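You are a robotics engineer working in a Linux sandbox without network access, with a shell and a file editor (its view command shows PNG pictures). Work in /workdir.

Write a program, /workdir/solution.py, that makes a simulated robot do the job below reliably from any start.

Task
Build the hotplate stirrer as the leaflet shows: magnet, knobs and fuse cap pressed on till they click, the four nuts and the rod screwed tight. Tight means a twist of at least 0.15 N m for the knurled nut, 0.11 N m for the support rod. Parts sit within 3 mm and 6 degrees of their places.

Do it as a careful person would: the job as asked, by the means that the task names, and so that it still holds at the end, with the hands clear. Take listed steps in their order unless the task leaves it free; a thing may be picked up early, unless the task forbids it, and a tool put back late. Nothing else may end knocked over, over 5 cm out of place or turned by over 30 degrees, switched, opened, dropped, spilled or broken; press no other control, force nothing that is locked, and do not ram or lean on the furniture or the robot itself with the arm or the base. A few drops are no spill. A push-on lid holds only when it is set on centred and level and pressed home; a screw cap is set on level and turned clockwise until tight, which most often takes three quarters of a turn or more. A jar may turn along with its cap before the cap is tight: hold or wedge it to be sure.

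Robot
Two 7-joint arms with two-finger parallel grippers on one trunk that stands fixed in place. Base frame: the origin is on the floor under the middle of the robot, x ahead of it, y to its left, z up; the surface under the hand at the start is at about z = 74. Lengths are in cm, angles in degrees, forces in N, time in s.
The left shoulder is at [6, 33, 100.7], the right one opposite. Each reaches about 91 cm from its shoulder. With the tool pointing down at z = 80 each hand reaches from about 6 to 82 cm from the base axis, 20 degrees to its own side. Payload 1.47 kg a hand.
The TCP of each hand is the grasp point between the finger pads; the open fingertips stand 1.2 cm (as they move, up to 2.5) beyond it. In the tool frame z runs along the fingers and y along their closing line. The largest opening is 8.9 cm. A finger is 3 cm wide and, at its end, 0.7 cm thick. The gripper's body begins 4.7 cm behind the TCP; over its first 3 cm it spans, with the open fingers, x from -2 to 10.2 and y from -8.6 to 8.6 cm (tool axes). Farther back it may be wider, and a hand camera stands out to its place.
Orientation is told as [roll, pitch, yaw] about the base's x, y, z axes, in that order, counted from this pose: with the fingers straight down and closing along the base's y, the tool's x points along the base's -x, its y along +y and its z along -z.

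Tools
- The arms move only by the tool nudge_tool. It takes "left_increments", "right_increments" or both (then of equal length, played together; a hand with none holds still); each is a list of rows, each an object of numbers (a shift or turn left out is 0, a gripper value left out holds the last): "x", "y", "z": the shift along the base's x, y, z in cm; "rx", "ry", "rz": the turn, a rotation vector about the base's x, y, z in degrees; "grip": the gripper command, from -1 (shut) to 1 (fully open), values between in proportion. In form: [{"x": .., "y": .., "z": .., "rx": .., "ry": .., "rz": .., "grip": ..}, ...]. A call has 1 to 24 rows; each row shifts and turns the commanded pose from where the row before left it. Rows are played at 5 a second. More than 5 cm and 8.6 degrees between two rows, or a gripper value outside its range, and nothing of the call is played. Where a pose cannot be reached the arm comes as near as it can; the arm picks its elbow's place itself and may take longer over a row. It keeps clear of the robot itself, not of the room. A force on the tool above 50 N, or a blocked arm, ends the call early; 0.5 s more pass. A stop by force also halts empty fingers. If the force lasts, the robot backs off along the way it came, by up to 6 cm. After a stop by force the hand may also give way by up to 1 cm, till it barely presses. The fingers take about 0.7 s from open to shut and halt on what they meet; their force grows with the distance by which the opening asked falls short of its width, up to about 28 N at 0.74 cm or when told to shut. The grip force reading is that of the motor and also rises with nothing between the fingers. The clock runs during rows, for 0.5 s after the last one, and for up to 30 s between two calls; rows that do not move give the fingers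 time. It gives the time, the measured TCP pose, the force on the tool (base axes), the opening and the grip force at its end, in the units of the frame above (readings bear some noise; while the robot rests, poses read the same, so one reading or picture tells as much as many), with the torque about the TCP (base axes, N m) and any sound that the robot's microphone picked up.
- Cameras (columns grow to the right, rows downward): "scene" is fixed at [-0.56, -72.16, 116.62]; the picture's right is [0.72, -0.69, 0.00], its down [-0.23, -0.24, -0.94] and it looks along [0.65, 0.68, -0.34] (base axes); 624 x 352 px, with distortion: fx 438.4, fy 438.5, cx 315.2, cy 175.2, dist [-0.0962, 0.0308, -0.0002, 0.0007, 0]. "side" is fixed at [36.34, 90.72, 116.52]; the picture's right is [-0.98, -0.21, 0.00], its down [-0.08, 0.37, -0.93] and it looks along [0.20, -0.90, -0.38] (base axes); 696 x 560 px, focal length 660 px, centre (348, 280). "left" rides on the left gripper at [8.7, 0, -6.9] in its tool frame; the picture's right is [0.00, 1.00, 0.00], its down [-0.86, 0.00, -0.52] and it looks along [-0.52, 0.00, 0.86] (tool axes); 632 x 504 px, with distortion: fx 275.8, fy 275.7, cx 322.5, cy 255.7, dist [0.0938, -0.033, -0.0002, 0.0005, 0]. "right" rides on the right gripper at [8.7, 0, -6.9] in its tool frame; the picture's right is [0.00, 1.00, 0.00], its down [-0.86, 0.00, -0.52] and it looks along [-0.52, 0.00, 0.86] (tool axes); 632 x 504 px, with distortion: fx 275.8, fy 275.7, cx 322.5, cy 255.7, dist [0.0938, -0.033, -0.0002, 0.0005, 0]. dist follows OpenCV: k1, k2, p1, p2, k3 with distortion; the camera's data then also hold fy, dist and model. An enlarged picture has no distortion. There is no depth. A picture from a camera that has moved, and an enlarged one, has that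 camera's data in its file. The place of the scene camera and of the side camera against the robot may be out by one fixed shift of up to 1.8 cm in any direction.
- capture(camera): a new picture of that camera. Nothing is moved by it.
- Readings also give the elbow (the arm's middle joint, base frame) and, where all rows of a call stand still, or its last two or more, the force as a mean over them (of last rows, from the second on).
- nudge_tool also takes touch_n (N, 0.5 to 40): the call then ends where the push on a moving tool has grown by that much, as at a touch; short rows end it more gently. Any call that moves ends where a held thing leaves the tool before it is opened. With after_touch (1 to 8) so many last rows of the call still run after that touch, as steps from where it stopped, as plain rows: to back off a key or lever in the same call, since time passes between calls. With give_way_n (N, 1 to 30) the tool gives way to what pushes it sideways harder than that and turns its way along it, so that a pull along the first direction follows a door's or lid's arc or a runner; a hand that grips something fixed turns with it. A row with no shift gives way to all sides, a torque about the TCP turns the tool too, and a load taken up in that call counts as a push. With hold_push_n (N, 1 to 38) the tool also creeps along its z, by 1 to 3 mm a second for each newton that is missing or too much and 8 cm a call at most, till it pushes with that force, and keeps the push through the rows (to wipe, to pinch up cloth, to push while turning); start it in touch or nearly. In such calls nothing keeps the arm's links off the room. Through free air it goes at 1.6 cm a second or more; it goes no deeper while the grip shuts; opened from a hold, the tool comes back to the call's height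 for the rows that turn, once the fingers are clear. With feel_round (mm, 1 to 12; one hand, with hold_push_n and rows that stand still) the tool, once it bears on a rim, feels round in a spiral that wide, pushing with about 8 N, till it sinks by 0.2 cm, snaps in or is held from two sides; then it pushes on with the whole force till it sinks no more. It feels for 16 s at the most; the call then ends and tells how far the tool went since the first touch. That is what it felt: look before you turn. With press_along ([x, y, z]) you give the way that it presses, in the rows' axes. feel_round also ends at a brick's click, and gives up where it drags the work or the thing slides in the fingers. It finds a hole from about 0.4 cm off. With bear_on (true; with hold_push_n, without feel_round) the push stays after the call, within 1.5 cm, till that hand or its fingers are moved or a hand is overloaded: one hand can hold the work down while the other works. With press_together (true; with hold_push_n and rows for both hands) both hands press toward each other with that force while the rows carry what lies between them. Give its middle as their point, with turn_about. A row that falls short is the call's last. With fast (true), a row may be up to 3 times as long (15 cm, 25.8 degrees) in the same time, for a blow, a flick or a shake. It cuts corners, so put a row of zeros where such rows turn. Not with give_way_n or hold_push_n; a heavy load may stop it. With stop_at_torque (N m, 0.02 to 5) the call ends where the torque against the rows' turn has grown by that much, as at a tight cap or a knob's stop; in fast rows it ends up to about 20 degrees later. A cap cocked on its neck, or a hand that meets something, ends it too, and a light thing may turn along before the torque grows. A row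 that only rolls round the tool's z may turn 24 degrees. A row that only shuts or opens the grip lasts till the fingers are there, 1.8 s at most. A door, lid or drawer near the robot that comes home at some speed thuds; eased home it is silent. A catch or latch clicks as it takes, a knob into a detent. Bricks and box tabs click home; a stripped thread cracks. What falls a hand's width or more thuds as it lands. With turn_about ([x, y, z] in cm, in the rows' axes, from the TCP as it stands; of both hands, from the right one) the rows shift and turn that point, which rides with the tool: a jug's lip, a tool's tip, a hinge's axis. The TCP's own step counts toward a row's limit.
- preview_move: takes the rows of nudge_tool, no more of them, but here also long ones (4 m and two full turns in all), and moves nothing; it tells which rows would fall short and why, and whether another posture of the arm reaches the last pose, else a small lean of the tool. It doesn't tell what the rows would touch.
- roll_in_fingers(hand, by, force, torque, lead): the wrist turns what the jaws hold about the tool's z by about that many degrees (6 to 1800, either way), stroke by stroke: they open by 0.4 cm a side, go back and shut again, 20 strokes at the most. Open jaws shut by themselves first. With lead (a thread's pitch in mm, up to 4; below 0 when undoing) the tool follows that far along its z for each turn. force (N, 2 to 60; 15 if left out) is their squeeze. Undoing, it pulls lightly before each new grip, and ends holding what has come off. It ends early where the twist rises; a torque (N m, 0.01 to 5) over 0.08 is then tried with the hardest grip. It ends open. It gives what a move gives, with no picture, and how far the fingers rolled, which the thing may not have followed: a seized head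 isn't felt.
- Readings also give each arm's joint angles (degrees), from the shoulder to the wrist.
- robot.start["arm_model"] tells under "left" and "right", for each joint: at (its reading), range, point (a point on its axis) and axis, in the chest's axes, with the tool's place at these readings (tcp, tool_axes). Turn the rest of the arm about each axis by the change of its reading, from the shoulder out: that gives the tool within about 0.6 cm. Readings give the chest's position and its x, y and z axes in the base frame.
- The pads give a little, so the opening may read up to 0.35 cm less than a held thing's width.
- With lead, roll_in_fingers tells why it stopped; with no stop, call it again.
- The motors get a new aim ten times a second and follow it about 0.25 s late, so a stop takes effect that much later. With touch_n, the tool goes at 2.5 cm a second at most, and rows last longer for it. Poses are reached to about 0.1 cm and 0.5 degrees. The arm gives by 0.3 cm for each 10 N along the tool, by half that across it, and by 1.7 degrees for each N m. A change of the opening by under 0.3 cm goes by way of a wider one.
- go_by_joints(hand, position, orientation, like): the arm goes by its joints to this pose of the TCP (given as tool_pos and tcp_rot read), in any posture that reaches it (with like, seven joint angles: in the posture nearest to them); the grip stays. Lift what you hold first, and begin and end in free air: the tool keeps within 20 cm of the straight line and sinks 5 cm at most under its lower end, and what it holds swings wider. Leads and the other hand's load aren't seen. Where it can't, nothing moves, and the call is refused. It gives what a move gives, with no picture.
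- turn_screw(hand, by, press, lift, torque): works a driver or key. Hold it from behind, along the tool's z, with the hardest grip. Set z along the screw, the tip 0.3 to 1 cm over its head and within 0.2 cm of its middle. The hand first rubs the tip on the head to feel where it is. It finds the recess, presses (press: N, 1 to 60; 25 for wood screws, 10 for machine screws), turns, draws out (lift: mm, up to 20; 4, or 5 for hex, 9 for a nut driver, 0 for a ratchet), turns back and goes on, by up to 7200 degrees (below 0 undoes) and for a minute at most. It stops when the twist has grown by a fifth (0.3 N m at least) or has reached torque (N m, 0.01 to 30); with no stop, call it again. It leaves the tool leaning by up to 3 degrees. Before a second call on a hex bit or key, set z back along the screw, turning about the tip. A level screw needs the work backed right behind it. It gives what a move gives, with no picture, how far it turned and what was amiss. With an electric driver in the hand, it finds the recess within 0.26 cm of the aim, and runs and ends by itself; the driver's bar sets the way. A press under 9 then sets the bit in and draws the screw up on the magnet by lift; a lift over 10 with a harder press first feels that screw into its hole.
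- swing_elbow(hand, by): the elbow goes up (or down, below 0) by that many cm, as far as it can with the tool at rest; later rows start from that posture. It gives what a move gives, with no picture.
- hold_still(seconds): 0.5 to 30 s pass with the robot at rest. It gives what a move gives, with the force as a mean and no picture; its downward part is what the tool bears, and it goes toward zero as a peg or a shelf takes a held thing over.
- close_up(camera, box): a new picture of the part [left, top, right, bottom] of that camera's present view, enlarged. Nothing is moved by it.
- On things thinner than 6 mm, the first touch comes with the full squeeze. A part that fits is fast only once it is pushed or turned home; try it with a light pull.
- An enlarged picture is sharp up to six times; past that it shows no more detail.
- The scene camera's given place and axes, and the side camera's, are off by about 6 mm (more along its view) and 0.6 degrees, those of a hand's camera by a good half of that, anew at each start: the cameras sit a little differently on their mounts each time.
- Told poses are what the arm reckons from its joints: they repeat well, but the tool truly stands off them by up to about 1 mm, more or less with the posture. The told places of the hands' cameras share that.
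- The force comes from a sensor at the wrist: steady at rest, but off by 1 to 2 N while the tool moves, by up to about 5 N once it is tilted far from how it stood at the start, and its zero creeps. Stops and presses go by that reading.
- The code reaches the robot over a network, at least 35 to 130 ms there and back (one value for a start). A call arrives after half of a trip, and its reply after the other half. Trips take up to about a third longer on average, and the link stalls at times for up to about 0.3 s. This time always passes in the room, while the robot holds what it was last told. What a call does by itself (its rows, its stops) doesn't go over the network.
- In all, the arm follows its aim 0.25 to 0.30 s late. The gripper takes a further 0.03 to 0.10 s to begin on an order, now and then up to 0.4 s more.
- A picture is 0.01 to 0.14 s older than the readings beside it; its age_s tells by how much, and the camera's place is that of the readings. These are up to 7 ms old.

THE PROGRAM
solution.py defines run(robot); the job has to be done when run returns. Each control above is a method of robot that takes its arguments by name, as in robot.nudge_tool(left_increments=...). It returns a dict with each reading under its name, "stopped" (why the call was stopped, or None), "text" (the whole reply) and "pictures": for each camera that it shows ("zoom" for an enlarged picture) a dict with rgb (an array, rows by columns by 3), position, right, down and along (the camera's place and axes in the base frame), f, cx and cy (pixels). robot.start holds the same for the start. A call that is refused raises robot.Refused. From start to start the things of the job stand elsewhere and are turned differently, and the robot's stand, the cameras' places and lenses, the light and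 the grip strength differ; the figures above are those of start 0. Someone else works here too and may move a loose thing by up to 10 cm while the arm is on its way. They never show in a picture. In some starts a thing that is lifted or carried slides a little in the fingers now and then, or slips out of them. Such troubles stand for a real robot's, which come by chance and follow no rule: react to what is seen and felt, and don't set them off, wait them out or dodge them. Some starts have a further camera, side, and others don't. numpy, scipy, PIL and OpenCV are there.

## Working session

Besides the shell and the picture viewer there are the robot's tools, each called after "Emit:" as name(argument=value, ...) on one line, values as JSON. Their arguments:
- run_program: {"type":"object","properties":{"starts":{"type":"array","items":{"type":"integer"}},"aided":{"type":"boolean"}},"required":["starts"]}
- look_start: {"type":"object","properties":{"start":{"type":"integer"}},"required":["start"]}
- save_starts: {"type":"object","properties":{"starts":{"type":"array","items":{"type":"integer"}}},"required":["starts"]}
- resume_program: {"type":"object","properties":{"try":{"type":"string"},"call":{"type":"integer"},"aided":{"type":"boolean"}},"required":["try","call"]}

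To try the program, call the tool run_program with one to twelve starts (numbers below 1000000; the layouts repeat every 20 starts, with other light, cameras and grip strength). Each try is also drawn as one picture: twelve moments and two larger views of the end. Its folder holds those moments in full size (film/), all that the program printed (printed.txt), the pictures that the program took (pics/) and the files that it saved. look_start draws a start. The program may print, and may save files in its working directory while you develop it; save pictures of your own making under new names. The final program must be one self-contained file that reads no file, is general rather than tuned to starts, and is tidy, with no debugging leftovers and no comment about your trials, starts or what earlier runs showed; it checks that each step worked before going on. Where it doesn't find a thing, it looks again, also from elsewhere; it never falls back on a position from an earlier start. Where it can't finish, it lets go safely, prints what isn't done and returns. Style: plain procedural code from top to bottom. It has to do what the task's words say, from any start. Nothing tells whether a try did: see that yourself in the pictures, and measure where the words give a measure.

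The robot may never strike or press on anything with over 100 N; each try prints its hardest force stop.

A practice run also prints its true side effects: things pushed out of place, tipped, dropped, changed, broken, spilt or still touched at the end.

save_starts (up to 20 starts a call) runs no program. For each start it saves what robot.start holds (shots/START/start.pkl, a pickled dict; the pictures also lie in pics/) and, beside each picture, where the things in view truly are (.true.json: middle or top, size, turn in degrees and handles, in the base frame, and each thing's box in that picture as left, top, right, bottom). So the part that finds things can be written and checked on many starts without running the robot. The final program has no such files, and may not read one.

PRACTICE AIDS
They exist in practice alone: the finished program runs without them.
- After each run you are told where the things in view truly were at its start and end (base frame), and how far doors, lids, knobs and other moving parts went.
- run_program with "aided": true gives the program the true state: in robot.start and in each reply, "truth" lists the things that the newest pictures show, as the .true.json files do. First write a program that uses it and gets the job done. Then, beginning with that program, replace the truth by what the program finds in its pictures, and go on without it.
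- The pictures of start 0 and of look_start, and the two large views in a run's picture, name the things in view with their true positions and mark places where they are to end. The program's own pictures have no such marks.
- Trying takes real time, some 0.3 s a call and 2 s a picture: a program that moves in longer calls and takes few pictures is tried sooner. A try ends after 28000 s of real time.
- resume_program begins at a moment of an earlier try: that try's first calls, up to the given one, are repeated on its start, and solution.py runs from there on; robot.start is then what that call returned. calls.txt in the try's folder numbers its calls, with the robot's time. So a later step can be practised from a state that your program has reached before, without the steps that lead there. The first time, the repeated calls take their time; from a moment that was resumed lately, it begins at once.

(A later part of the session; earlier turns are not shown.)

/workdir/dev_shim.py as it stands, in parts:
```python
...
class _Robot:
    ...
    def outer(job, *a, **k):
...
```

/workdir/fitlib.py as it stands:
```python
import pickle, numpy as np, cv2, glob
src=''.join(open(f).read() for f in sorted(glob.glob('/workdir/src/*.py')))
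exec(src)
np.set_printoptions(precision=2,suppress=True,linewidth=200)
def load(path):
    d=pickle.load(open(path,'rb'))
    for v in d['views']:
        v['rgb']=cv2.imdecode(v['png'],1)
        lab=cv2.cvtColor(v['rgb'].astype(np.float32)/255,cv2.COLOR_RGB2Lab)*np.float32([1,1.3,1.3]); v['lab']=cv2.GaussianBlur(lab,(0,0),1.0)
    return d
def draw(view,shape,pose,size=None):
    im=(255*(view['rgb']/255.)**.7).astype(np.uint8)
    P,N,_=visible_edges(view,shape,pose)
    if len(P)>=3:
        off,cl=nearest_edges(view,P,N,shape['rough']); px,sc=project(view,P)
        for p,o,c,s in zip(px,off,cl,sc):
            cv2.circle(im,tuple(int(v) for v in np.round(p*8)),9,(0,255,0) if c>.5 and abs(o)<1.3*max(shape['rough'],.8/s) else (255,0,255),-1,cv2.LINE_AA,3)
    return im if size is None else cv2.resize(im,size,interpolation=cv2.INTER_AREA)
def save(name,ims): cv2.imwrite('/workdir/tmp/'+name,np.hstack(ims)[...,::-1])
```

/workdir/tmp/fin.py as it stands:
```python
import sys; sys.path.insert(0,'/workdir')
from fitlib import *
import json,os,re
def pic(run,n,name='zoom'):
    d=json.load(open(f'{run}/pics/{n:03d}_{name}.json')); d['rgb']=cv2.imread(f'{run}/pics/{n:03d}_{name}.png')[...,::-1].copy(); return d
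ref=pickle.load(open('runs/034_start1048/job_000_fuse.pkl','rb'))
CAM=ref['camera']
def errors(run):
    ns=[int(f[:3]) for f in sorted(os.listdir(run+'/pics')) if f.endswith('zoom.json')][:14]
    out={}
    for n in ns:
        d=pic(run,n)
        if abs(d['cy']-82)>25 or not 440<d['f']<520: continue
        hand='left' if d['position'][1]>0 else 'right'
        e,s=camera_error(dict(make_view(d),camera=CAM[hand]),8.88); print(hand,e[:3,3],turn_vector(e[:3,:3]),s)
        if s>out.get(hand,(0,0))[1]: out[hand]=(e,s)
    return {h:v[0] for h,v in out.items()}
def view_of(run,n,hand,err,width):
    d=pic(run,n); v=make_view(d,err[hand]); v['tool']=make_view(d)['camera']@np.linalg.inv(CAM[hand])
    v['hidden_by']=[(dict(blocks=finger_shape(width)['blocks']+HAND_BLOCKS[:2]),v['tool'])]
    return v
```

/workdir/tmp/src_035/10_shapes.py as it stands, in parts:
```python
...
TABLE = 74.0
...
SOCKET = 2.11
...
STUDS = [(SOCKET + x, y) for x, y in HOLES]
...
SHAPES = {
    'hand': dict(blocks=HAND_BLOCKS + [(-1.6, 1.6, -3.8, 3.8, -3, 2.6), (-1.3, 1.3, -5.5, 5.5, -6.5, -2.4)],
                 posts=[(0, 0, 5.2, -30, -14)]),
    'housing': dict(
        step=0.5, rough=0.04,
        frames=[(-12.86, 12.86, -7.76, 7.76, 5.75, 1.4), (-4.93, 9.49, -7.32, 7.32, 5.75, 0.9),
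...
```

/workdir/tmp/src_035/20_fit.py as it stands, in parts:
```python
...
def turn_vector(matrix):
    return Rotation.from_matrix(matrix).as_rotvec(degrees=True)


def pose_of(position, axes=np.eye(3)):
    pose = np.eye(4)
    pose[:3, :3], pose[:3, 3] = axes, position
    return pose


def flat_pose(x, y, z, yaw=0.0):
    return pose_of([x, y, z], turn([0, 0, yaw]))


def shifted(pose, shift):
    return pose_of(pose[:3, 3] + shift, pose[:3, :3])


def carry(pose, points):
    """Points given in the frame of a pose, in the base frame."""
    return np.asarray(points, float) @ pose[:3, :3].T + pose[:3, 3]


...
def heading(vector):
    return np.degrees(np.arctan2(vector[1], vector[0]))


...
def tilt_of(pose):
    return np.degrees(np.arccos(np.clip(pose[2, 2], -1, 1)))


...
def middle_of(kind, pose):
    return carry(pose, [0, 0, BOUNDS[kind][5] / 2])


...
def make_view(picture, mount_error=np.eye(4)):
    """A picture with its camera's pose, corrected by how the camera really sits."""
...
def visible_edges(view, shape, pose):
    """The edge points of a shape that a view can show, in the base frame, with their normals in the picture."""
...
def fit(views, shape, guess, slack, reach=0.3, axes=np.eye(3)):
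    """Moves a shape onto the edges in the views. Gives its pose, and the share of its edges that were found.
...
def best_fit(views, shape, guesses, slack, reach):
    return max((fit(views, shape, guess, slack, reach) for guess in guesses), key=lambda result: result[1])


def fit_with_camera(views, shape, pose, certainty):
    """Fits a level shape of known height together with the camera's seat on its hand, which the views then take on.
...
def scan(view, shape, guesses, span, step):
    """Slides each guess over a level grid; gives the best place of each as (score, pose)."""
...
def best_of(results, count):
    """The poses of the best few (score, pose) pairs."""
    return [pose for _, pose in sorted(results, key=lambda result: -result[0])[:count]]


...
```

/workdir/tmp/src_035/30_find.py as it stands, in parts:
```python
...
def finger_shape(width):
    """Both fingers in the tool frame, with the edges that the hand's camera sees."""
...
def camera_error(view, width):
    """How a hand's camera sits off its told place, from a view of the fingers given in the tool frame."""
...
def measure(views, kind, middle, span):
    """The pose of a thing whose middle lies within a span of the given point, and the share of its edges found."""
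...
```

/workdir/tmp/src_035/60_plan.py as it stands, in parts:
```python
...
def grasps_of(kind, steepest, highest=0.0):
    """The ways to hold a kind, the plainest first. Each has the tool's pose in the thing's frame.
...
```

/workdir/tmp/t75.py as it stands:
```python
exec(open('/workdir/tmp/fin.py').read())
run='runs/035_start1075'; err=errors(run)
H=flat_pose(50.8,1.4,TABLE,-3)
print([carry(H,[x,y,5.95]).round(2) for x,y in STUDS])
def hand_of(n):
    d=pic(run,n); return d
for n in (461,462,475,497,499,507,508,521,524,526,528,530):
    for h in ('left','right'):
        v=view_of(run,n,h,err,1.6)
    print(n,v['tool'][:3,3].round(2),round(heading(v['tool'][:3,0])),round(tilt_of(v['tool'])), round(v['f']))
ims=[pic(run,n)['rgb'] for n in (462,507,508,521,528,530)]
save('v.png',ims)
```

```bash
cd /workdir; cat >> tmp/t75.py <<'E'
hand='right'
parts=lambda H:[(SHAPES['panel'],H@pose_of([-8.9,0,5.8])),(SHAPES['cap'],H@pose_of([11.31,-5,7.5])),(SHAPES['shield'],H@pose_of([SOCKET,0,5.8])),(SHAPES['spacer'],H@pose_of([*STUDS[0],5.95])),(SHAPES['red knob'],H@pose_of([-9.6,4.62,6.2])),(SHAPES['red knob'],H@pose_of([-9.6,-4.62,6.2]))]
v=view_of(run,507,hand,err,1.5); tool=v['tool']
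gs=[g for g in grasps_of('spacer',35)]
best=[]
for g in gs:
    guess=tool@np.linalg.inv(g['pose'])
    if tilt_of(guess)<3 or tilt_of(guess)>177:
        p,s=fit([v],SHAPES['spacer'],guess,[0.15,0.05,0.04,3,3,3],0.2,tool[:3,:3]); best.append((s,p,guess)); print('held',guess[:3,3],p[:3,3],round(tilt_of(p),1),round(float(s),2))
s,p,_=max(best,key=first); ims=[draw(v,SHAPES['spacer'],p)]
v=view_of(run,508,hand,err,1.5); v['hidden_by']+=parts(H)+[(SHAPES['spacer'],p)]
slack=[0.3, 0.3, 0.001, 0.001, 0.001, 1.5]
h,s=fit([v],SHAPES['housing'],H,slack,0.25); print('track',h[:3,3],heading(h[:3,0]),s,carry(h,[*STUDS[1],5.95]),len(visible_edges(v,SHAPES['housing'],h)[0])); ims.append(draw(v,SHAPES['housing'],h))
turned = [H @ flat_pose(0, 0, 0, yaw) for yaw in np.arange(-4, 4.1, 0.5)]
h2,s = best_fit([v], SHAPES['housing'], best_of(scan(v, SHAPES['housing'], turned, 1.2, 0.12), 3), slack, 0.25); print('other',h2[:3,3],heading(h2[:3,0]),s,carry(h2,[*STUDS[1],5.95]))
v=view_of(run,521,hand,err,2.4); v['hidden_by']+=parts(H)
seat=H@pose_of([*STUDS[1],5.95])
p,s=fit([v],SHAPES['spacer'],seat,[0.05,0.05,0.4,1,1,1],0.25); print('seen',seat[:3,3],p[:3,3],tilt_of(p),s); ims.append(draw(v,SHAPES['spacer'],p))
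vs=[view_of(run,n,hand,err,2.4) for n in (524,526)]
for w in vs: w['hidden_by']+=parts(H)
p,s=measure(vs,'spacer',middle_of('spacer',seat),2.0); print('inspect',p[:3,3],tilt_of(p),s)
save('v.png',ims)
save('v2.png',[draw(w,SHAPES['spacer'],p) for w in vs])
vs=[view_of(run,n,hand,err,2.4) for n in (528,530)]
for w in vs: w['hidden_by']+=parts(H)
p,s=measure(vs,'housing',middle_of('housing',H),2.0); print('housing',p[:3,3],heading(p[:3,0]),tilt_of(p),s)
save('v3.png',[draw(w,SHAPES['housing'],p) for w in vs])
E
python tmp/t75.py | tail -12; grep -n "def measure" -A45 src/30_find.py
```

```text
held [57.19 -2.98 83.95] [57.15 -2.97 83.93] 1.1 0.48
held [57.29 -3.25 83.95] [57.28 -3.25 83.95] 1.9 0.38
held [57.52 -3.86 84.41] [57.59 -4.02 84.55] 1.5 0.49
held [57.08 -2.71 83.75] [57.07 -2.75 83.77] 1.9 0.48
held [57.19 -2.98 83.75] [57.16 -3.   83.75] 0.8 0.47
held [57.63 -4.13 84.61] [57.65 -4.16 84.65] 0.6 0.77
held [57.08 -2.71 83.55] [57.08 -2.68 83.53] 2.7 0.41
track [50.95  1.43 74.  ] -3.860534271114244 0.57640874 [57.71 -4.03 79.95] 130
other [50.96  1.43 74.  ] -3.8941204302957786 0.5704259 [57.71 -4.04 79.95]
seen [57.64 -3.97 79.95] [57.58 -3.99 80.05] 0.2316926829361529 0.6022297
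inspect [57.5  -3.92 80.54] 0.00042316263918914897 0.9110077
housing [51.12  1.47 74.34] 177.64859326887276 0.0004117694622310539 0.49218205
153:def measure(views, kind, middle, span):
154-    """The pose of a thing whose middle lies within a span of the given point, and the share of its edges found."""
155-    shape = SHAPES[kind]
156-    step = max(0.6 * shape['step'], span / 15)
157-    guesses = [centred(kind, middle, axes) for axes in stances(kind)]
158-    results = scan_together(views, shape, guesses, span, step)
159-    guesses = best_of(results, 4)
160-    stands = kind in ('housing', 'fuse', 'rod')
161-    if SYMMETRY.get(kind) == 360:
162-        # Turned end for end, such a thing shows much the same edges, so both ways round are tried.
163-        guesses += best_of([result for result in results if result[1][:3, 0] @ guesses[0][:3, 0] < 0], 2)
164-    if not stands:
165-        tips = [np.eye(3)] + [turn(7 * direction(way)) for way in range(0, 360, 60)]
166-        tipped = [centred(kind, middle_of(kind, guess), tip @ guess[:3, :3]) for guess in guesses for tip in tips]
167-        guesses = best_of(scan_together(views, shape, tipped, 0.8, max(0.08, 0.5 * shape['step'])), 4) + guesses[4:]
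168-    slack = [0.7, 0.7, 0.7, 0.2, 0.2, 4] if stands else [0.7, 0.7, 0.7, 10, 10, 10]
169-    pose, support = best_fit(views, shape, guesses, slack, 1.3 * step)
170-    if kind == 'housing':
171-        # Its studs look the same after each quarter turn about the motor's socket.
172-        turned = [pose @ flat_pose(SOCKET, 0, 0, yaw) @ pose_of([-SOCKET, 0, 0]) for yaw in range(0, 360, 90)]
173-        pose, support = best_fit(views, shape, turned, slack, 0.4)
174-    if support < 0.65 and kind == 'rod':
175-        # The rod has play in its stand, where it stays leaning once it is touched.
176-        leans = [turn(tilt * direction(way)) for tilt in (4, 7, 10) for way in range(0, 360, 120 // tilt)]
177-        guesses = best_of(scan_together(views, shape, [centred(kind, middle, axes) for axes in leans], 3.0, 0.2), 5)
178-        leaning = best_fit(views, shape, guesses, [0.5, 0.5, 0.5, 3, 3, 3], 0.3)
179-        if leaning[1] > max(0.6, support + 0.2) and tilt_of(leaning[0]) > 2:
180-            return leaning
181-    if support < 0.85 and BOUNDS[kind][1] > 2:
182-        # The height is what the pictures tell least well, so other heights along the line of sight are tried too.
183-        sight = pose[:3, 3] - np.mean([view['camera'][:3, 3] for view in views], 0)
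184-        guesses = [shifted(start, 0.4 * rise * sight / sight[2]) for start in (pose, guesses[0]) for rise in range(-3, 4)]
185-        guesses = best_of(scan_together(views, shape, guesses, 0.6, 0.15), 3) + guesses[:7]
186-        pose, support = best_fit(views, shape, guesses, slack, 0.4)
187-    if tilt_of(pose) < 25:
188-        level = centred(kind, middle_of(kind, pose), turn([0, 0, heading(pose[:3, 0])]))
189-        level, level_support = fit(views, shape, level, [0.3, 0.3, 0.3, 0.01, 0.01, 2], 0.1 if tilt_of(pose) < 1.5 else 0.25)
190-        if tilt_of(pose) < (1.5 if kind in SYMMETRY else 4) or level_support > support - 0.05:
191-            return level, level_support
192-    return pose, support
193-
194-
195-def end_for_end(kind, pose):
196-    return centred(kind, middle_of(kind, pose), pose[:3, :3] @ turn([180, 0, 0]))
197-
198-
```

View /workdir/tmp/v.png

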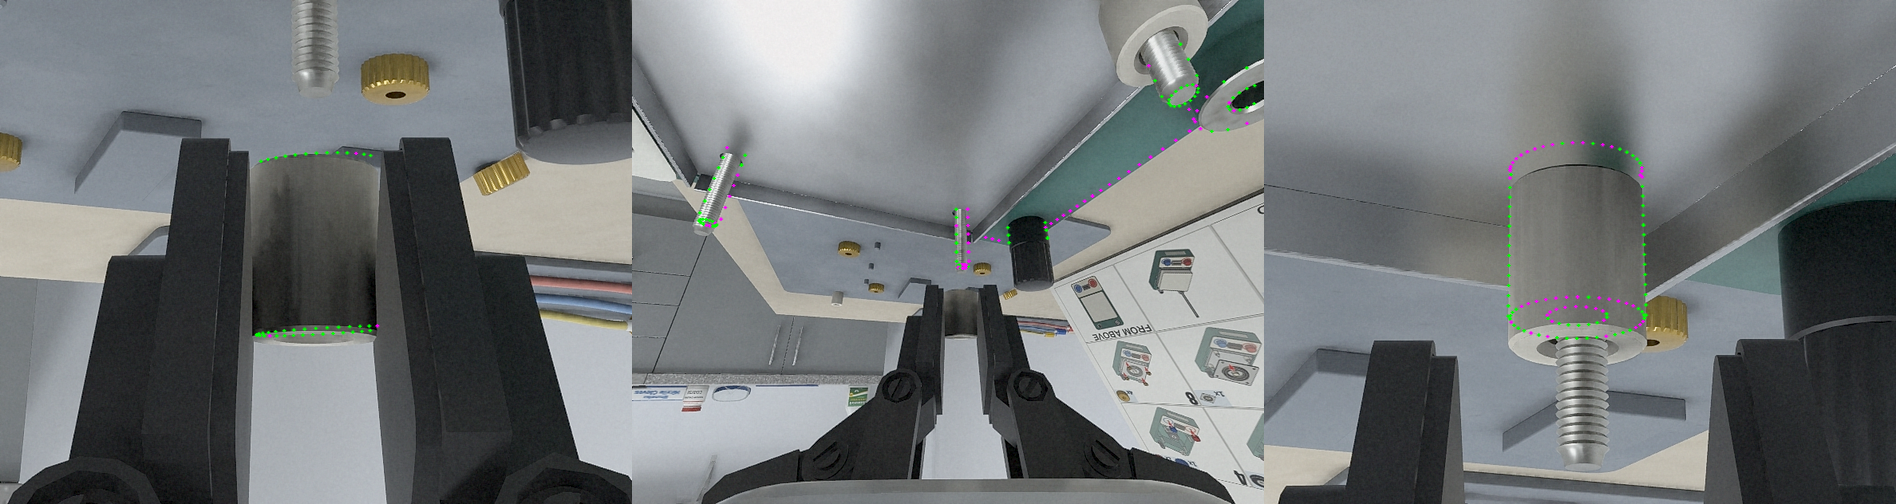

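```bash
cd /workdir; ls runs/035_start1075 runs/035_start1075/film; python - <<'E'
import cv2,numpy as np
a=cv2.imread('tmp/v2.png');b=cv2.imread('tmp/v3.png');cv2.imwrite('tmp/v4.png',np.vstack([a,b]))
E
```

```text
runs/035_start1075:
calls.txt
film
film.png
pics
printed.txt
solution.py

runs/035_start1075/film:
00_0s.png
01_64s.png
02_86s.png
03_132s.png
04_188s.png
05_275s.png
06_344s.png
07_482s.png
08_667s.png
09_886s.png
10_1000s.png
11_1119s.png
```

View /workdir/tmp/v4.png

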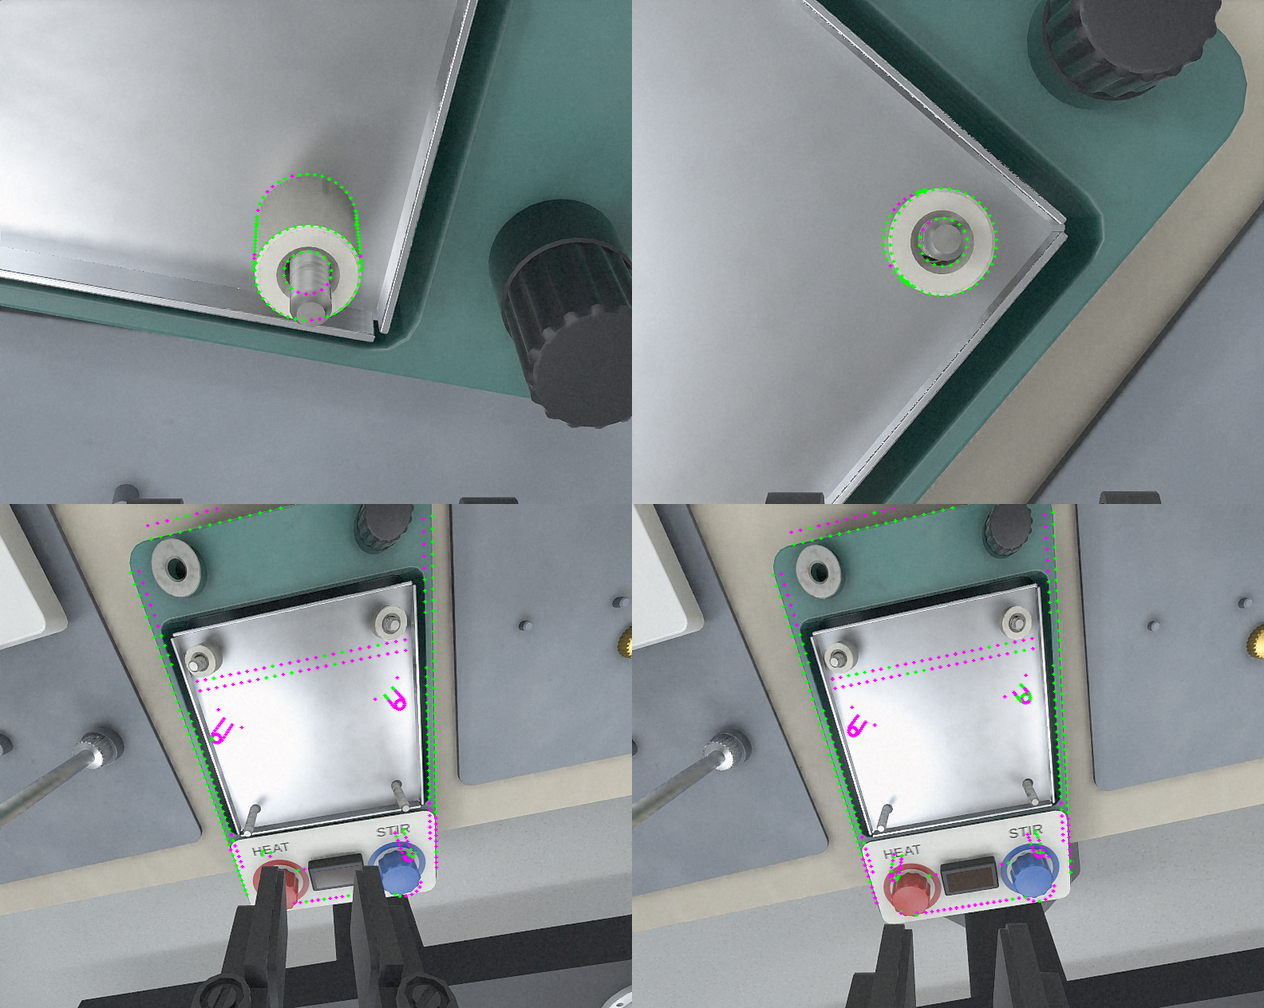

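View /workdir/runs/035_start1075/film.png

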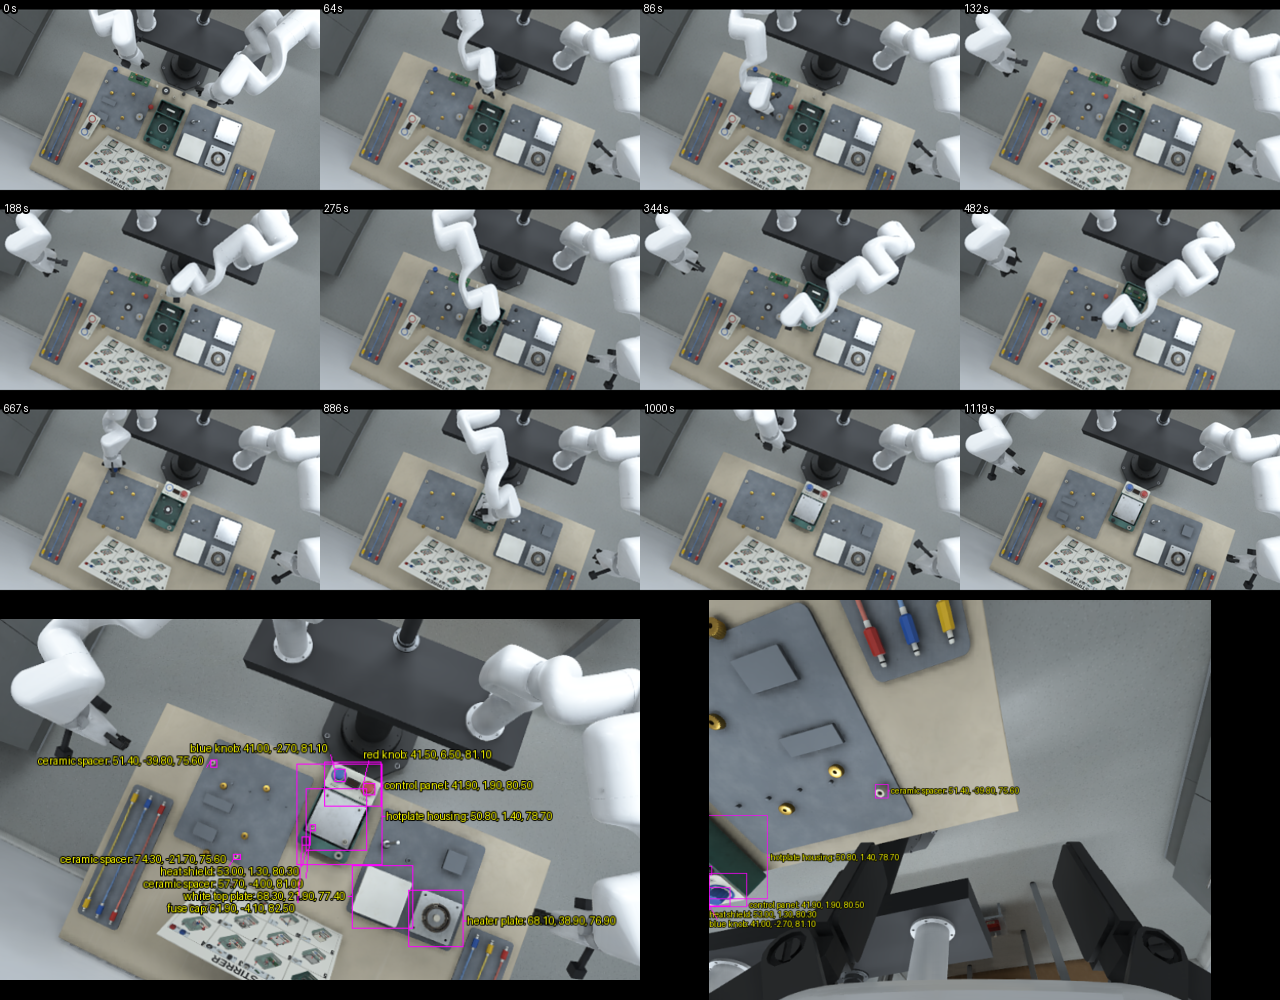

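```bash
cd /workdir; grep -n "def camera_error" -B32 -A32 src/30_find.py; grep -n "def right_way_round" -A22 src/30_find.py; grep -n "ONE_WAY_UP =\|ON_MAT =\|^SYMMETRY\|^LOOSE" -A1 src/*.py
```

```text
19-    'spacer': ('bright', 1.8, (0.8, 2.3), (1.1, 4.2))}
20-
21-# Where the other things belong on their mat.
22-ON_MAT = {'top': (8.5, -8.5, 2.2), 'shield': (-8.5, 8.5, 2.2), 'heater': (8.5, 8.5, 2.2), 'rod': (-5.8, -12.5, MAT),
23-          'fuse': (-4.0, -4.5, MAT)}
24-
25-# The smallest turn about its z after which a thing is the same again; 0 for round things.
26-SYMMETRY = {'housing': 360, 'board': 360, 'panel': 360, 'shield': 90, 'heater': 90, 'top': 90}
27-ONE_WAY_UP = ('cap', 'red knob', 'blue knob', 'nut')
28-
29-CHART = np.stack(np.meshgrid(np.arange(10, 120, 0.5), np.arange(-85, 85, 0.5), TABLE + 0.3, indexing='ij'), -1)[:, :, 0]
30-
31-
32-def tip_reach(width):
33-    """How far the fingertips stand beyond the TCP at an opening."""
34-    return np.sqrt(5.5 ** 2 - (width / 2 - 0.89) ** 2) - 2.96
35-
36-
37-def finger_shape(width):
38-    """Both fingers in the tool frame, with the edges that the hand's camera sees."""
39-    tip, lines, blocks = tip_reach(width), [], []
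40-    for side in (-1, 1):
41-        y = lambda beyond: side * (width / 2 + beyond)
42-        lines += [(1.567, y(0.7), tip - 0.15, 1.567, y(0.7), tip - 1.0), (1.567, y(0.25), tip, 1.567, y(0.55), tip),
43-                  (1.1, y(0), tip + 0.12, -1.1, y(0), tip + 0.12), (-1.474, y(0), tip - 0.5, -1.474, y(0), tip - 3.4),
44-                  (0.76, y(1.4), tip - 1.5, 0.76, y(1.4), tip - 3.0)]
45-        for half, thick, start, end in ((1.55, 0.7, 3.6, 0), (0.8, 1.4, 4.5, 1.0), (1.0, 2.5, 5.5, 3.4)):
46-            blocks.append((-half, half, *sorted((y(0), y(thick))), tip - start, tip - end))
47-        blocks.append((-1.3, 1.3, *sorted((side * 1.0, side * (4.5 + 0.4 * width))), -6.5, tip - 5.0))
48-    return dict(step=0.1, rough=0.02, lines=lines, blocks=blocks)
49-
50-
51:def camera_error(view, width):
52-    """How a hand's camera sits off its told place, from a view of the fingers given in the tool frame."""
53-    shape = dict(finger_shape(width), blocks=[])
54-    guesses = scan(view, shape, [pose_of([0, 0, z]) for z in np.arange(-2.6, 2.0, 0.1)], 1.7, 0.06)
55-    seen, support = best_fit([view], shape, best_of(guesses, 8), [0.4, 0.4, 0.4, 0.3, 0.3, 0.3], 0.08)
56-    # The pads' visible edges lie a little behind the ends of the fingers.
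57-    true_camera = shifted(np.linalg.inv(seen) @ view['camera'], [0.05, 0, -0.28])
58-    return np.linalg.inv(view['camera']) @ true_camera, support
59-
60-
61-def table_tint(views):
62-    """The table's colour in one camera, scaled to a green of 1."""
63-    pixels = np.concatenate([cv2.blur(view['rgb'], (5, 5))[::4, ::4].reshape(-1, 3) for view in views]).astype(float)
64-    warmth = (pixels[:, 0] - pixels[:, 2]) / (pixels.sum(1) + 1)
65-    pale = (pixels.min(1) > 60) & (warmth < 0.17)
66-    warm = pixels[pale & (warmth > np.percentile(warmth[pale], 85))]
67-    return np.median(warm / warm[:, 1:2], 0).astype(np.float32)
68-
69-
70-def sort_colours(view, tint):
71-    """Adds to a view the mask of each colour, and the mask of all that the hand does not cover."""
72-    rows, columns = view['rgb'].shape[:2]
73-    grid = np.stack(np.meshgrid(np.arange(2, columns, 4), np.arange(2, rows, 4)), -1)
74-    ground = on_level(view, grid, TABLE).reshape(-1, 3)
75-    covered = behind(*view['hidden_by'][0], ground, view['camera'][:3, 3], 0.25).reshape(grid.shape[:2])
76-    view['open'] = cv2.resize(np.uint8(~covered), (columns, rows), interpolation=cv2.INTER_NEAREST)
77-    rgb = cv2.GaussianBlur(view['rgb'].astype(np.float32), (0, 0), 0.7) / tint
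78-    ratios, green = rgb[..., ::2] / (rgb[..., 1:2] + 0.5), rgb[..., 1]
79-    table = (np.abs(ratios - 1).max(2) < 0.035) * (green > 60) * view['open']
80-    mat = (np.abs(ratios - [0.89, 1.21]).max(2) < 0.035) * (green > 45) * view['open'] * 0.1
81-    sums = np.dstack([green * (table + mat / 0.74) + 0.015, table + mat + 0.0001]).astype(np.float32)
82-    sums = cv2.resize(cv2.GaussianBlur(cv2.resize(sums, (40, 32), interpolation=cv2.INTER_AREA), (0, 0), 4), (columns, rows))
83-    even = rgb * (sums[..., 1] / sums[..., 0])[..., None] * np.float32([170, 160, 140]) / 255
199:def right_way_round(views, kind, pose, expected):
200-    """The pose of a thing with its proper top as its top. An open end has a dark middle, a nut's underside a countersink."""
201-    radius, height = BOUNDS[kind][[1, 5]]
202-    ends = [pose, end_for_end(kind, pose)]
203-    eyes = [(local(ends[index], view['camera'][:3, 3]) - [0, 0, height], view, index) for view in views for index in (0, 1)]
204-    _, best_view, index = max(eyes, key=lambda eye: eye[0][2] / np.linalg.norm(eye[0]))
205-
206-    def lightness(view, *sizes):
207-        circles = [[size * direction(way) + [0, 0, height] for way in range(0, 360, 15)] for size in sizes]
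208-        return sample(view['lab'], project(view, carry(ends[index], circles))[0])[..., 0]
209-
210-    if kind != 'nut':
211-        is_top = np.median(lightness(best_view, 0.15)) > 0.55 * np.median(lightness(best_view, 0.85 * radius))
212-    elif tilt_of(ends[index]) > 50:
213-        is_top = ends[index][:3, 2] @ expected[:3, 2] > 0
214-    else:
215-        is_top = all(np.median(np.abs(lightness(view, 0.38) - lightness(view, 0.52)))
216-                     < 0.24 * np.percentile(lightness(view, 0.55, 0.7, 0.85), 90) for view in views)
217-    return ends[index if is_top else 1 - index]
218-
219-
220-def covered(things, view, point, margin=0.15):
221-    """Whether a known thing other than a mat stands at a point, or in front of it."""
src/30_find.py:22:ON_MAT = {'top': (8.5, -8.5, 2.2), 'shield': (-8.5, 8.5, 2.2), 'heater': (8.5, 8.5, 2.2), 'rod': (-5.8, -12.5, MAT),
src/30_find.py-23-          'fuse': (-4.0, -4.5, MAT)}
--
src/30_find.py:26:SYMMETRY = {'housing': 360, 'board': 360, 'panel': 360, 'shield': 90, 'heater': 90, 'top': 90}
src/30_find.py:27:ONE_WAY_UP = ('cap', 'red knob', 'blue knob', 'nut')
src/30_find.py-28-
--
src/60_plan.py:16:LOOSE = 0.7
src/60_plan.py-17-
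```

```bash
cd /workdir; cat > tmp/t75b.py <<'E'
exec(open('/workdir/tmp/fin.py').read())
run='runs/035_start1075'; err=errors(run)
H=flat_pose(50.83,1.4,TABLE,-2.9)
parts=lambda H:[(SHAPES['panel'],H@pose_of([-8.9,0,5.8])),(SHAPES['cap'],H@pose_of([11.31,-5,7.5])),(SHAPES['shield'],H@pose_of([SOCKET,0,5.8])),(SHAPES['spacer'],H@pose_of([*STUDS[0],5.95])),(SHAPES['red knob'],H@pose_of([-9.6,4.62,6.2])),(SHAPES['red knob'],H@pose_of([-9.6,-4.62,6.2]))]
for hand in ('left','right'):
    vs=[view_of(run,n,hand,err,2.4) for n in (524,526)]
    for w in vs: w['hidden_by']+=parts(H)
    p,s=measure(vs,'spacer',np.array([57.7,-4,81]),2.0); print(hand,'inspect',p[:3,3],tilt_of(p),s)
ns=[int(f[:3]) for f in sorted(os.listdir(run+'/pics')) if f.endswith('zoom.json')]
for n in ns[:16]:
    d=pic(run,n); print(n,np.round(d['position'],1),round(d['f']),round(d['cx']),round(d['cy']))
print(CAM)
E
python tmp/t75b.py
```

```text
left [ 0.  -0.1  0.1] [-0.01 -0.13 -0.29] 0.96913016
right [-0.32  0.17  0.  ] [0.02 0.18 0.13] 0.9782609
left inspect [57.81 -3.95 80.04] 0.0001715277789389838 0.70421654
right inspect [57.5  -3.92 80.54] 0.00042050670637923946 0.9247248
6 [ 29.4  23.4 110.8] 475 320 82
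7 [ 29.4  23.4 110.8] 290 323 255
10 [ 51.5  22.2 110.7] 290 323 255
12 [ 49.2  22.8 106.7] 290 323 255
16 [ 29.3 -23.4 111. ] 475 320 82
17 [ 29.3 -23.4 111. ] 290 323 255
20 [ 51.3 -22.4 110.9] 290 323 255
22 [ 49.2 -22.7 106.8] 290 323 255
25 [ 53.3   0.8 103.4] 373 314 326
27 [ 55.9   9.  103.4] 372 314 326
30 [35.6  1.3 94. ] 908 308 369
32 [33.9 -7.2 93.9] 905 307 365
57 [47.3 -5.3 93.5] 1078 301 355
60 [54.3 -0.2 93.5] 1070 307 356
76 [35.9 13.9 93.3] 1186 306 361
78 [31.3  6.5 93.3] 1176 301 358
{'left': array([[-0.  , -0.86, -0.52,  8.64],
       [ 1.  , -0.  , -0.  , -0.06],
       [ 0.  , -0.52,  0.86, -6.81],
       [ 0.  ,  0.  ,  0.  ,  1.  ]]), 'right': array([[-0.  , -0.86, -0.52,  8.71],
       [ 1.  , -0.  , -0.  ,  0.06],
       [ 0.  , -0.52,  0.86, -6.97],
       [ 0.  ,  0.  ,  0.  ,  1.  ]])}
```

```bash
cd /workdir; cat > tmp/t75c.py <<'E'
exec(open('/workdir/tmp/fin.py').read())
run='runs/035_start1075'; err=errors(run)
ns=[int(f[:3]) for f in sorted(os.listdir(run+'/pics')) if f.endswith('zoom.json')]
ims=[]
for n in [n for n in ns if 24<n<522]:
    im=cv2.resize(pic(run,n)['rgb'],(158,126),interpolation=cv2.INTER_AREA); cv2.putText(im,str(n),(3,14),0,0.5,(255,255,0),2); ims.append(im)
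while len(ims)%12: ims.append(0*ims[0])
cv2.imwrite('tmp/v.png',np.vstack([np.hstack(ims[i:i+12]) for i in range(0,len(ims),12)])[...,::-1])
hand='right'
vs=[view_of(run,n,hand,err,2.4) for n in (497,499)]
c=vs[0]['tool'][:3,3]; print(c)
p,s=measure(vs,'spacer',np.array([47.4,-13.6,75.3]),2.0); print(hand,'inspect',p[:3,3],tilt_of(p),s)
d=pic(run,16)
e,s=camera_error(dict(make_view(d),camera=CAM[hand]),8.88)
v=dict(make_view(d),camera=CAM[hand]@e); v['camera']=shifted(v['camera'],[-0.05,0,0.28])
save('v2.png',[draw(v,dict(finger_shape(8.88),blocks=[]),np.eye(4))])
E
python tmp/t75c.py
```

```text
left [ 0.  -0.1  0.1] [-0.01 -0.13 -0.29] 0.96913016
right [-0.32  0.17  0.  ] [0.02 0.18 0.13] 0.9782609
[ 47.42 -13.56  86.54]
right inspect [ 48.61 -13.42  75.57] 91.87380920308425 0.7657064
```

View /workdir/tmp/v.png

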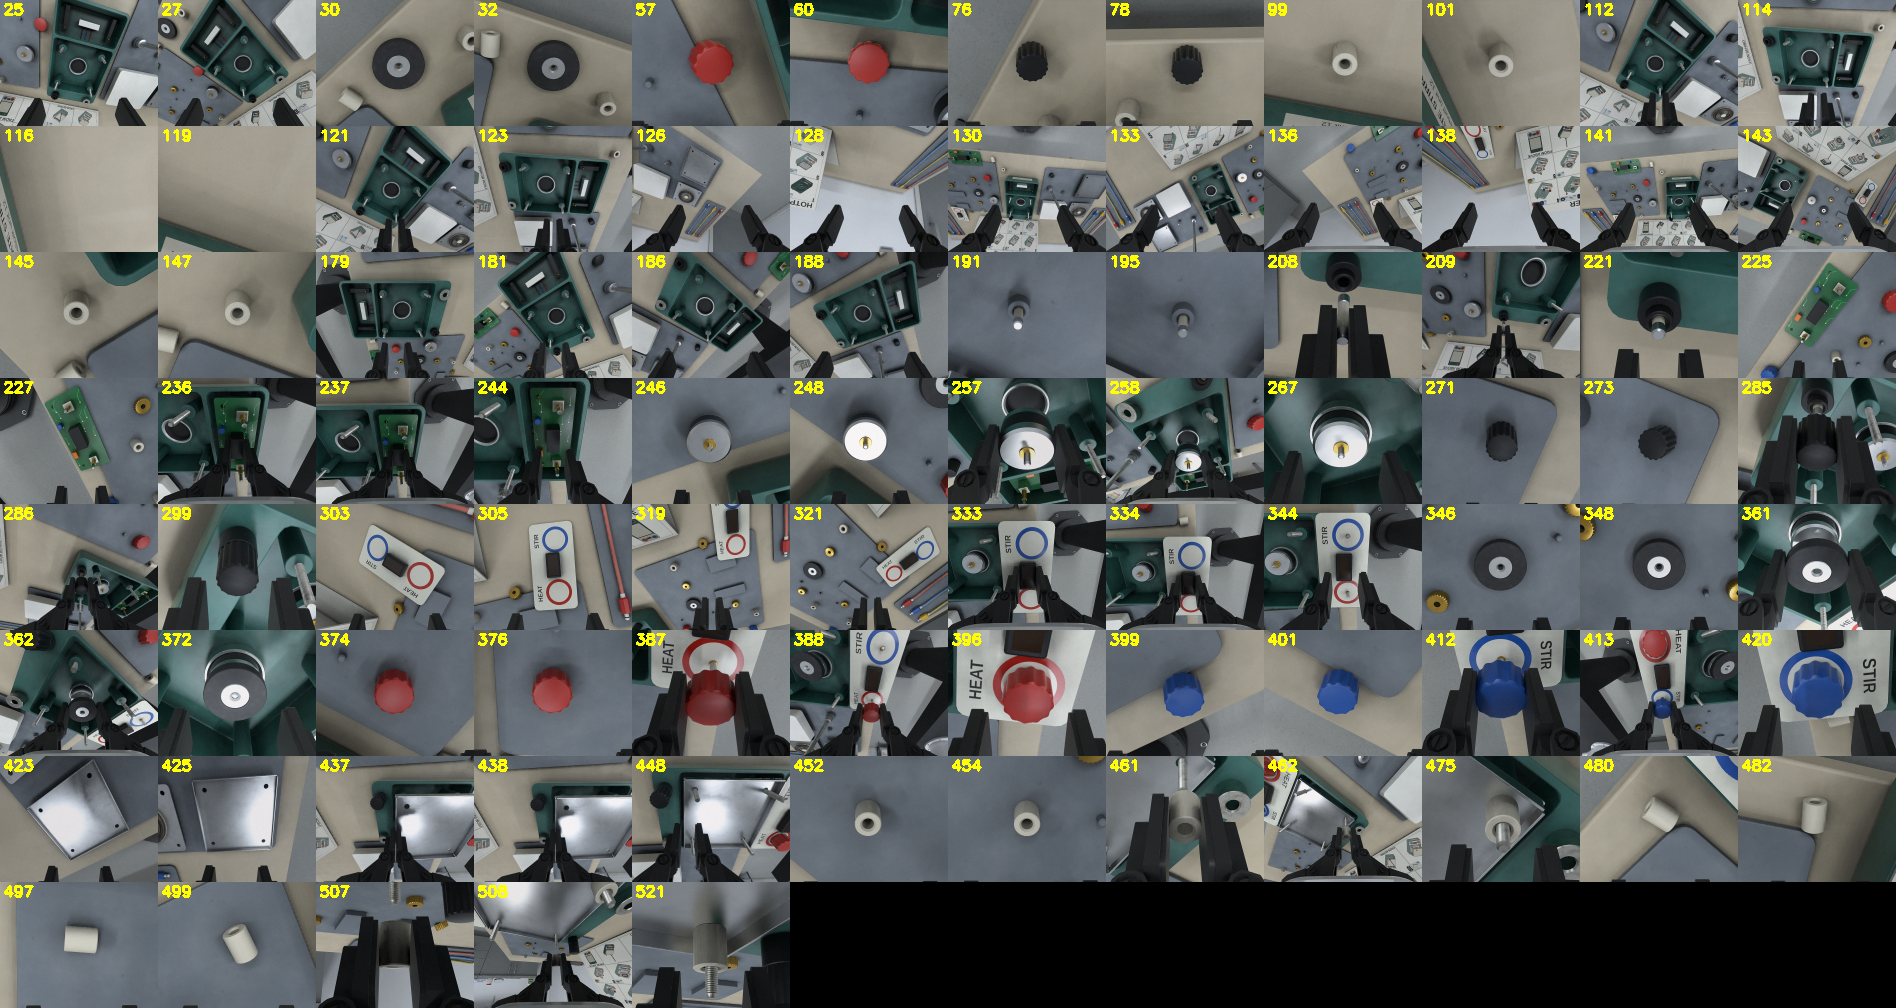

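```bash
cd /workdir; cat > tmp/t75d.py <<'E'
exec(open('/workdir/tmp/fin.py').read())
run='runs/035_start1075'; err=errors(run)
hand='right'
cert=np.diag(1 / np.r_[0.07, 0.07, 0.05, np.radians([0.25] * 3)] ** 2)
def centre(vs):
    M=np.zeros((3,3));b=np.zeros(3)
    for v in vs:
        r=v['camera'][:3,:3]@np.r_[(np.array([316,252])-v['centre'])/v['f'],1]; A=np.eye(3)-np.outer(r,r)/(r@r); M+=A;b+=A@v['camera'][:3,3]
    return np.linalg.solve(M,b)
for a,b,kind in ((30,32,'magnet'),(57,60,'red knob'),(246,248,'motor'),(271,273,'cap'),(346,348,'magnet'),(374,376,'red knob'),(399,401,'red knob'),(452,454,'spacer')):
    vs=[view_of(run,n,hand,err,2.4) for n in (a,b)]
    p,s=measure(vs,kind,centre(vs),2.0)
    lev=74 if abs(p[2,3]-74)<0.3 or a==30 else 74.6
    print(kind,p[:3,3],round(tilt_of(p),1),round(float(s),2),end=' ')
    if tilt_of(p)<0.5:
        p,cert=fit_with_camera(vs,SHAPES[kind],shifted(p,[0,0,lev-p[2,3]]),cert)
        err[hand]=np.linalg.solve(vs[0]['tool']@CAM[hand],vs[0]['camera'])
    print(err[hand][:3,3],turn_vector(err[hand][:3,:3]))
H=flat_pose(50.83,1.4,TABLE,-2.9)
parts=lambda H:[(SHAPES['panel'],H@pose_of([-8.9,0,5.8])),(SHAPES['cap'],H@pose_of([11.31,-5,7.5])),(SHAPES['shield'],H@pose_of([SOCKET,0,5.8])),(SHAPES['spacer'],H@pose_of([*STUDS[0],5.95])),(SHAPES['red knob'],H@pose_of([-9.6,4.62,6.2])),(SHAPES['red knob'],H@pose_of([-9.6,-4.62,6.2]))]
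vs=[view_of(run,n,hand,err,2.4) for n in (524,526)]
for w in vs: w['hidden_by']+=parts(H)
p,s=measure(vs,'spacer',np.array([57.7,-4,81]),2.0); print(hand,'inspect',p[:3,3],tilt_of(p),s)
v=view_of(run,521,hand,err,2.4); v['hidden_by']+=parts(H)
seat=H@pose_of([*STUDS[1],5.95])
p,s=fit([v],SHAPES['spacer'],seat,[0.05,0.05,0.4,1,1,1],0.25); print('seen',seat[:3,3],p[:3,3],tilt_of(p),s)
v=view_of(run,508,hand,err,1.5); v['hidden_by']+=parts(H)
slack=[0.3, 0.3, 0.001, 0.001, 0.001, 1.5]
h,s=fit([v],SHAPES['housing'],H,slack,0.25); print('track',h[:3,3],heading(h[:3,0]),s,carry(h,[*STUDS[1],5.95]))
vs=[view_of(run,n,hand,err,2.4) for n in (528,530)]
for w in vs: w['hidden_by']+=parts(H)
p,s=measure(vs,'housing',middle_of('housing',H),2.0); print('housing',p[:3,3],heading(p[:3,0]),tilt_of(p),s)
p,s=fit(vs,SHAPES['housing'],H,[0.7,0.7,0.7,0.2,0.2,4],0.4); print('housing',p[:3,3],heading(p[:3,0]),tilt_of(p),s)
E
python tmp/t75d.py
```

```text
left [ 0.  -0.1  0.1] [-0.01 -0.13 -0.29] 0.96913016
right [-0.32  0.17  0.  ] [0.02 0.18 0.13] 0.9782609
magnet [42.4  -4.39 74.3 ] 0.0 0.84 [-0.3   0.13 -0.02] [0.27 0.24 0.16]
red knob [55.17 -9.18 74.44] 19.1 0.98 [-0.3   0.13 -0.02] [0.27 0.24 0.16]
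motor [ 63.16 -12.51  74.75] 0.0 0.9 [-0.3   0.12 -0.02] [0.26 0.25 0.17]
cap [46.63 17.13 74.41] 0.0 0.94 [-0.3   0.12 -0.02] [0.26 0.25 0.17]
magnet [ 60.49 -21.18  74.63] 0.0 0.93 [-0.3   0.12 -0.01] [0.25 0.24 0.16]
red knob [ 50.47 -14.07  74.57] 0.0 0.95 [-0.3   0.12 -0.01] [0.26 0.24 0.16]
red knob [ 42.52 -38.31  74.34] 18.0 0.97 [-0.3   0.12 -0.01] [0.26 0.24 0.16]
spacer [ 49.97 -27.16  74.49] 0.0 0.91 [-0.3   0.13 -0.01] [0.28 0.24 0.16]
right inspect [57.79 -3.99 80.39] 6.733783460813431 0.776001
seen [57.68 -3.95 79.95] [57.61 -3.97 80.11] 0.1633232950519485 0.62314177
track [50.93  1.49 74.  ] -3.674766185583866 0.64730304 [57.71 -3.96 79.95]
housing [54.95  1.24 74.34] 177.61897845208702 0.00010986511084490576 0.67432785
housing [50.73  1.42 74.32] -2.377648844197583 0.10832097116489268 0.6425584
```

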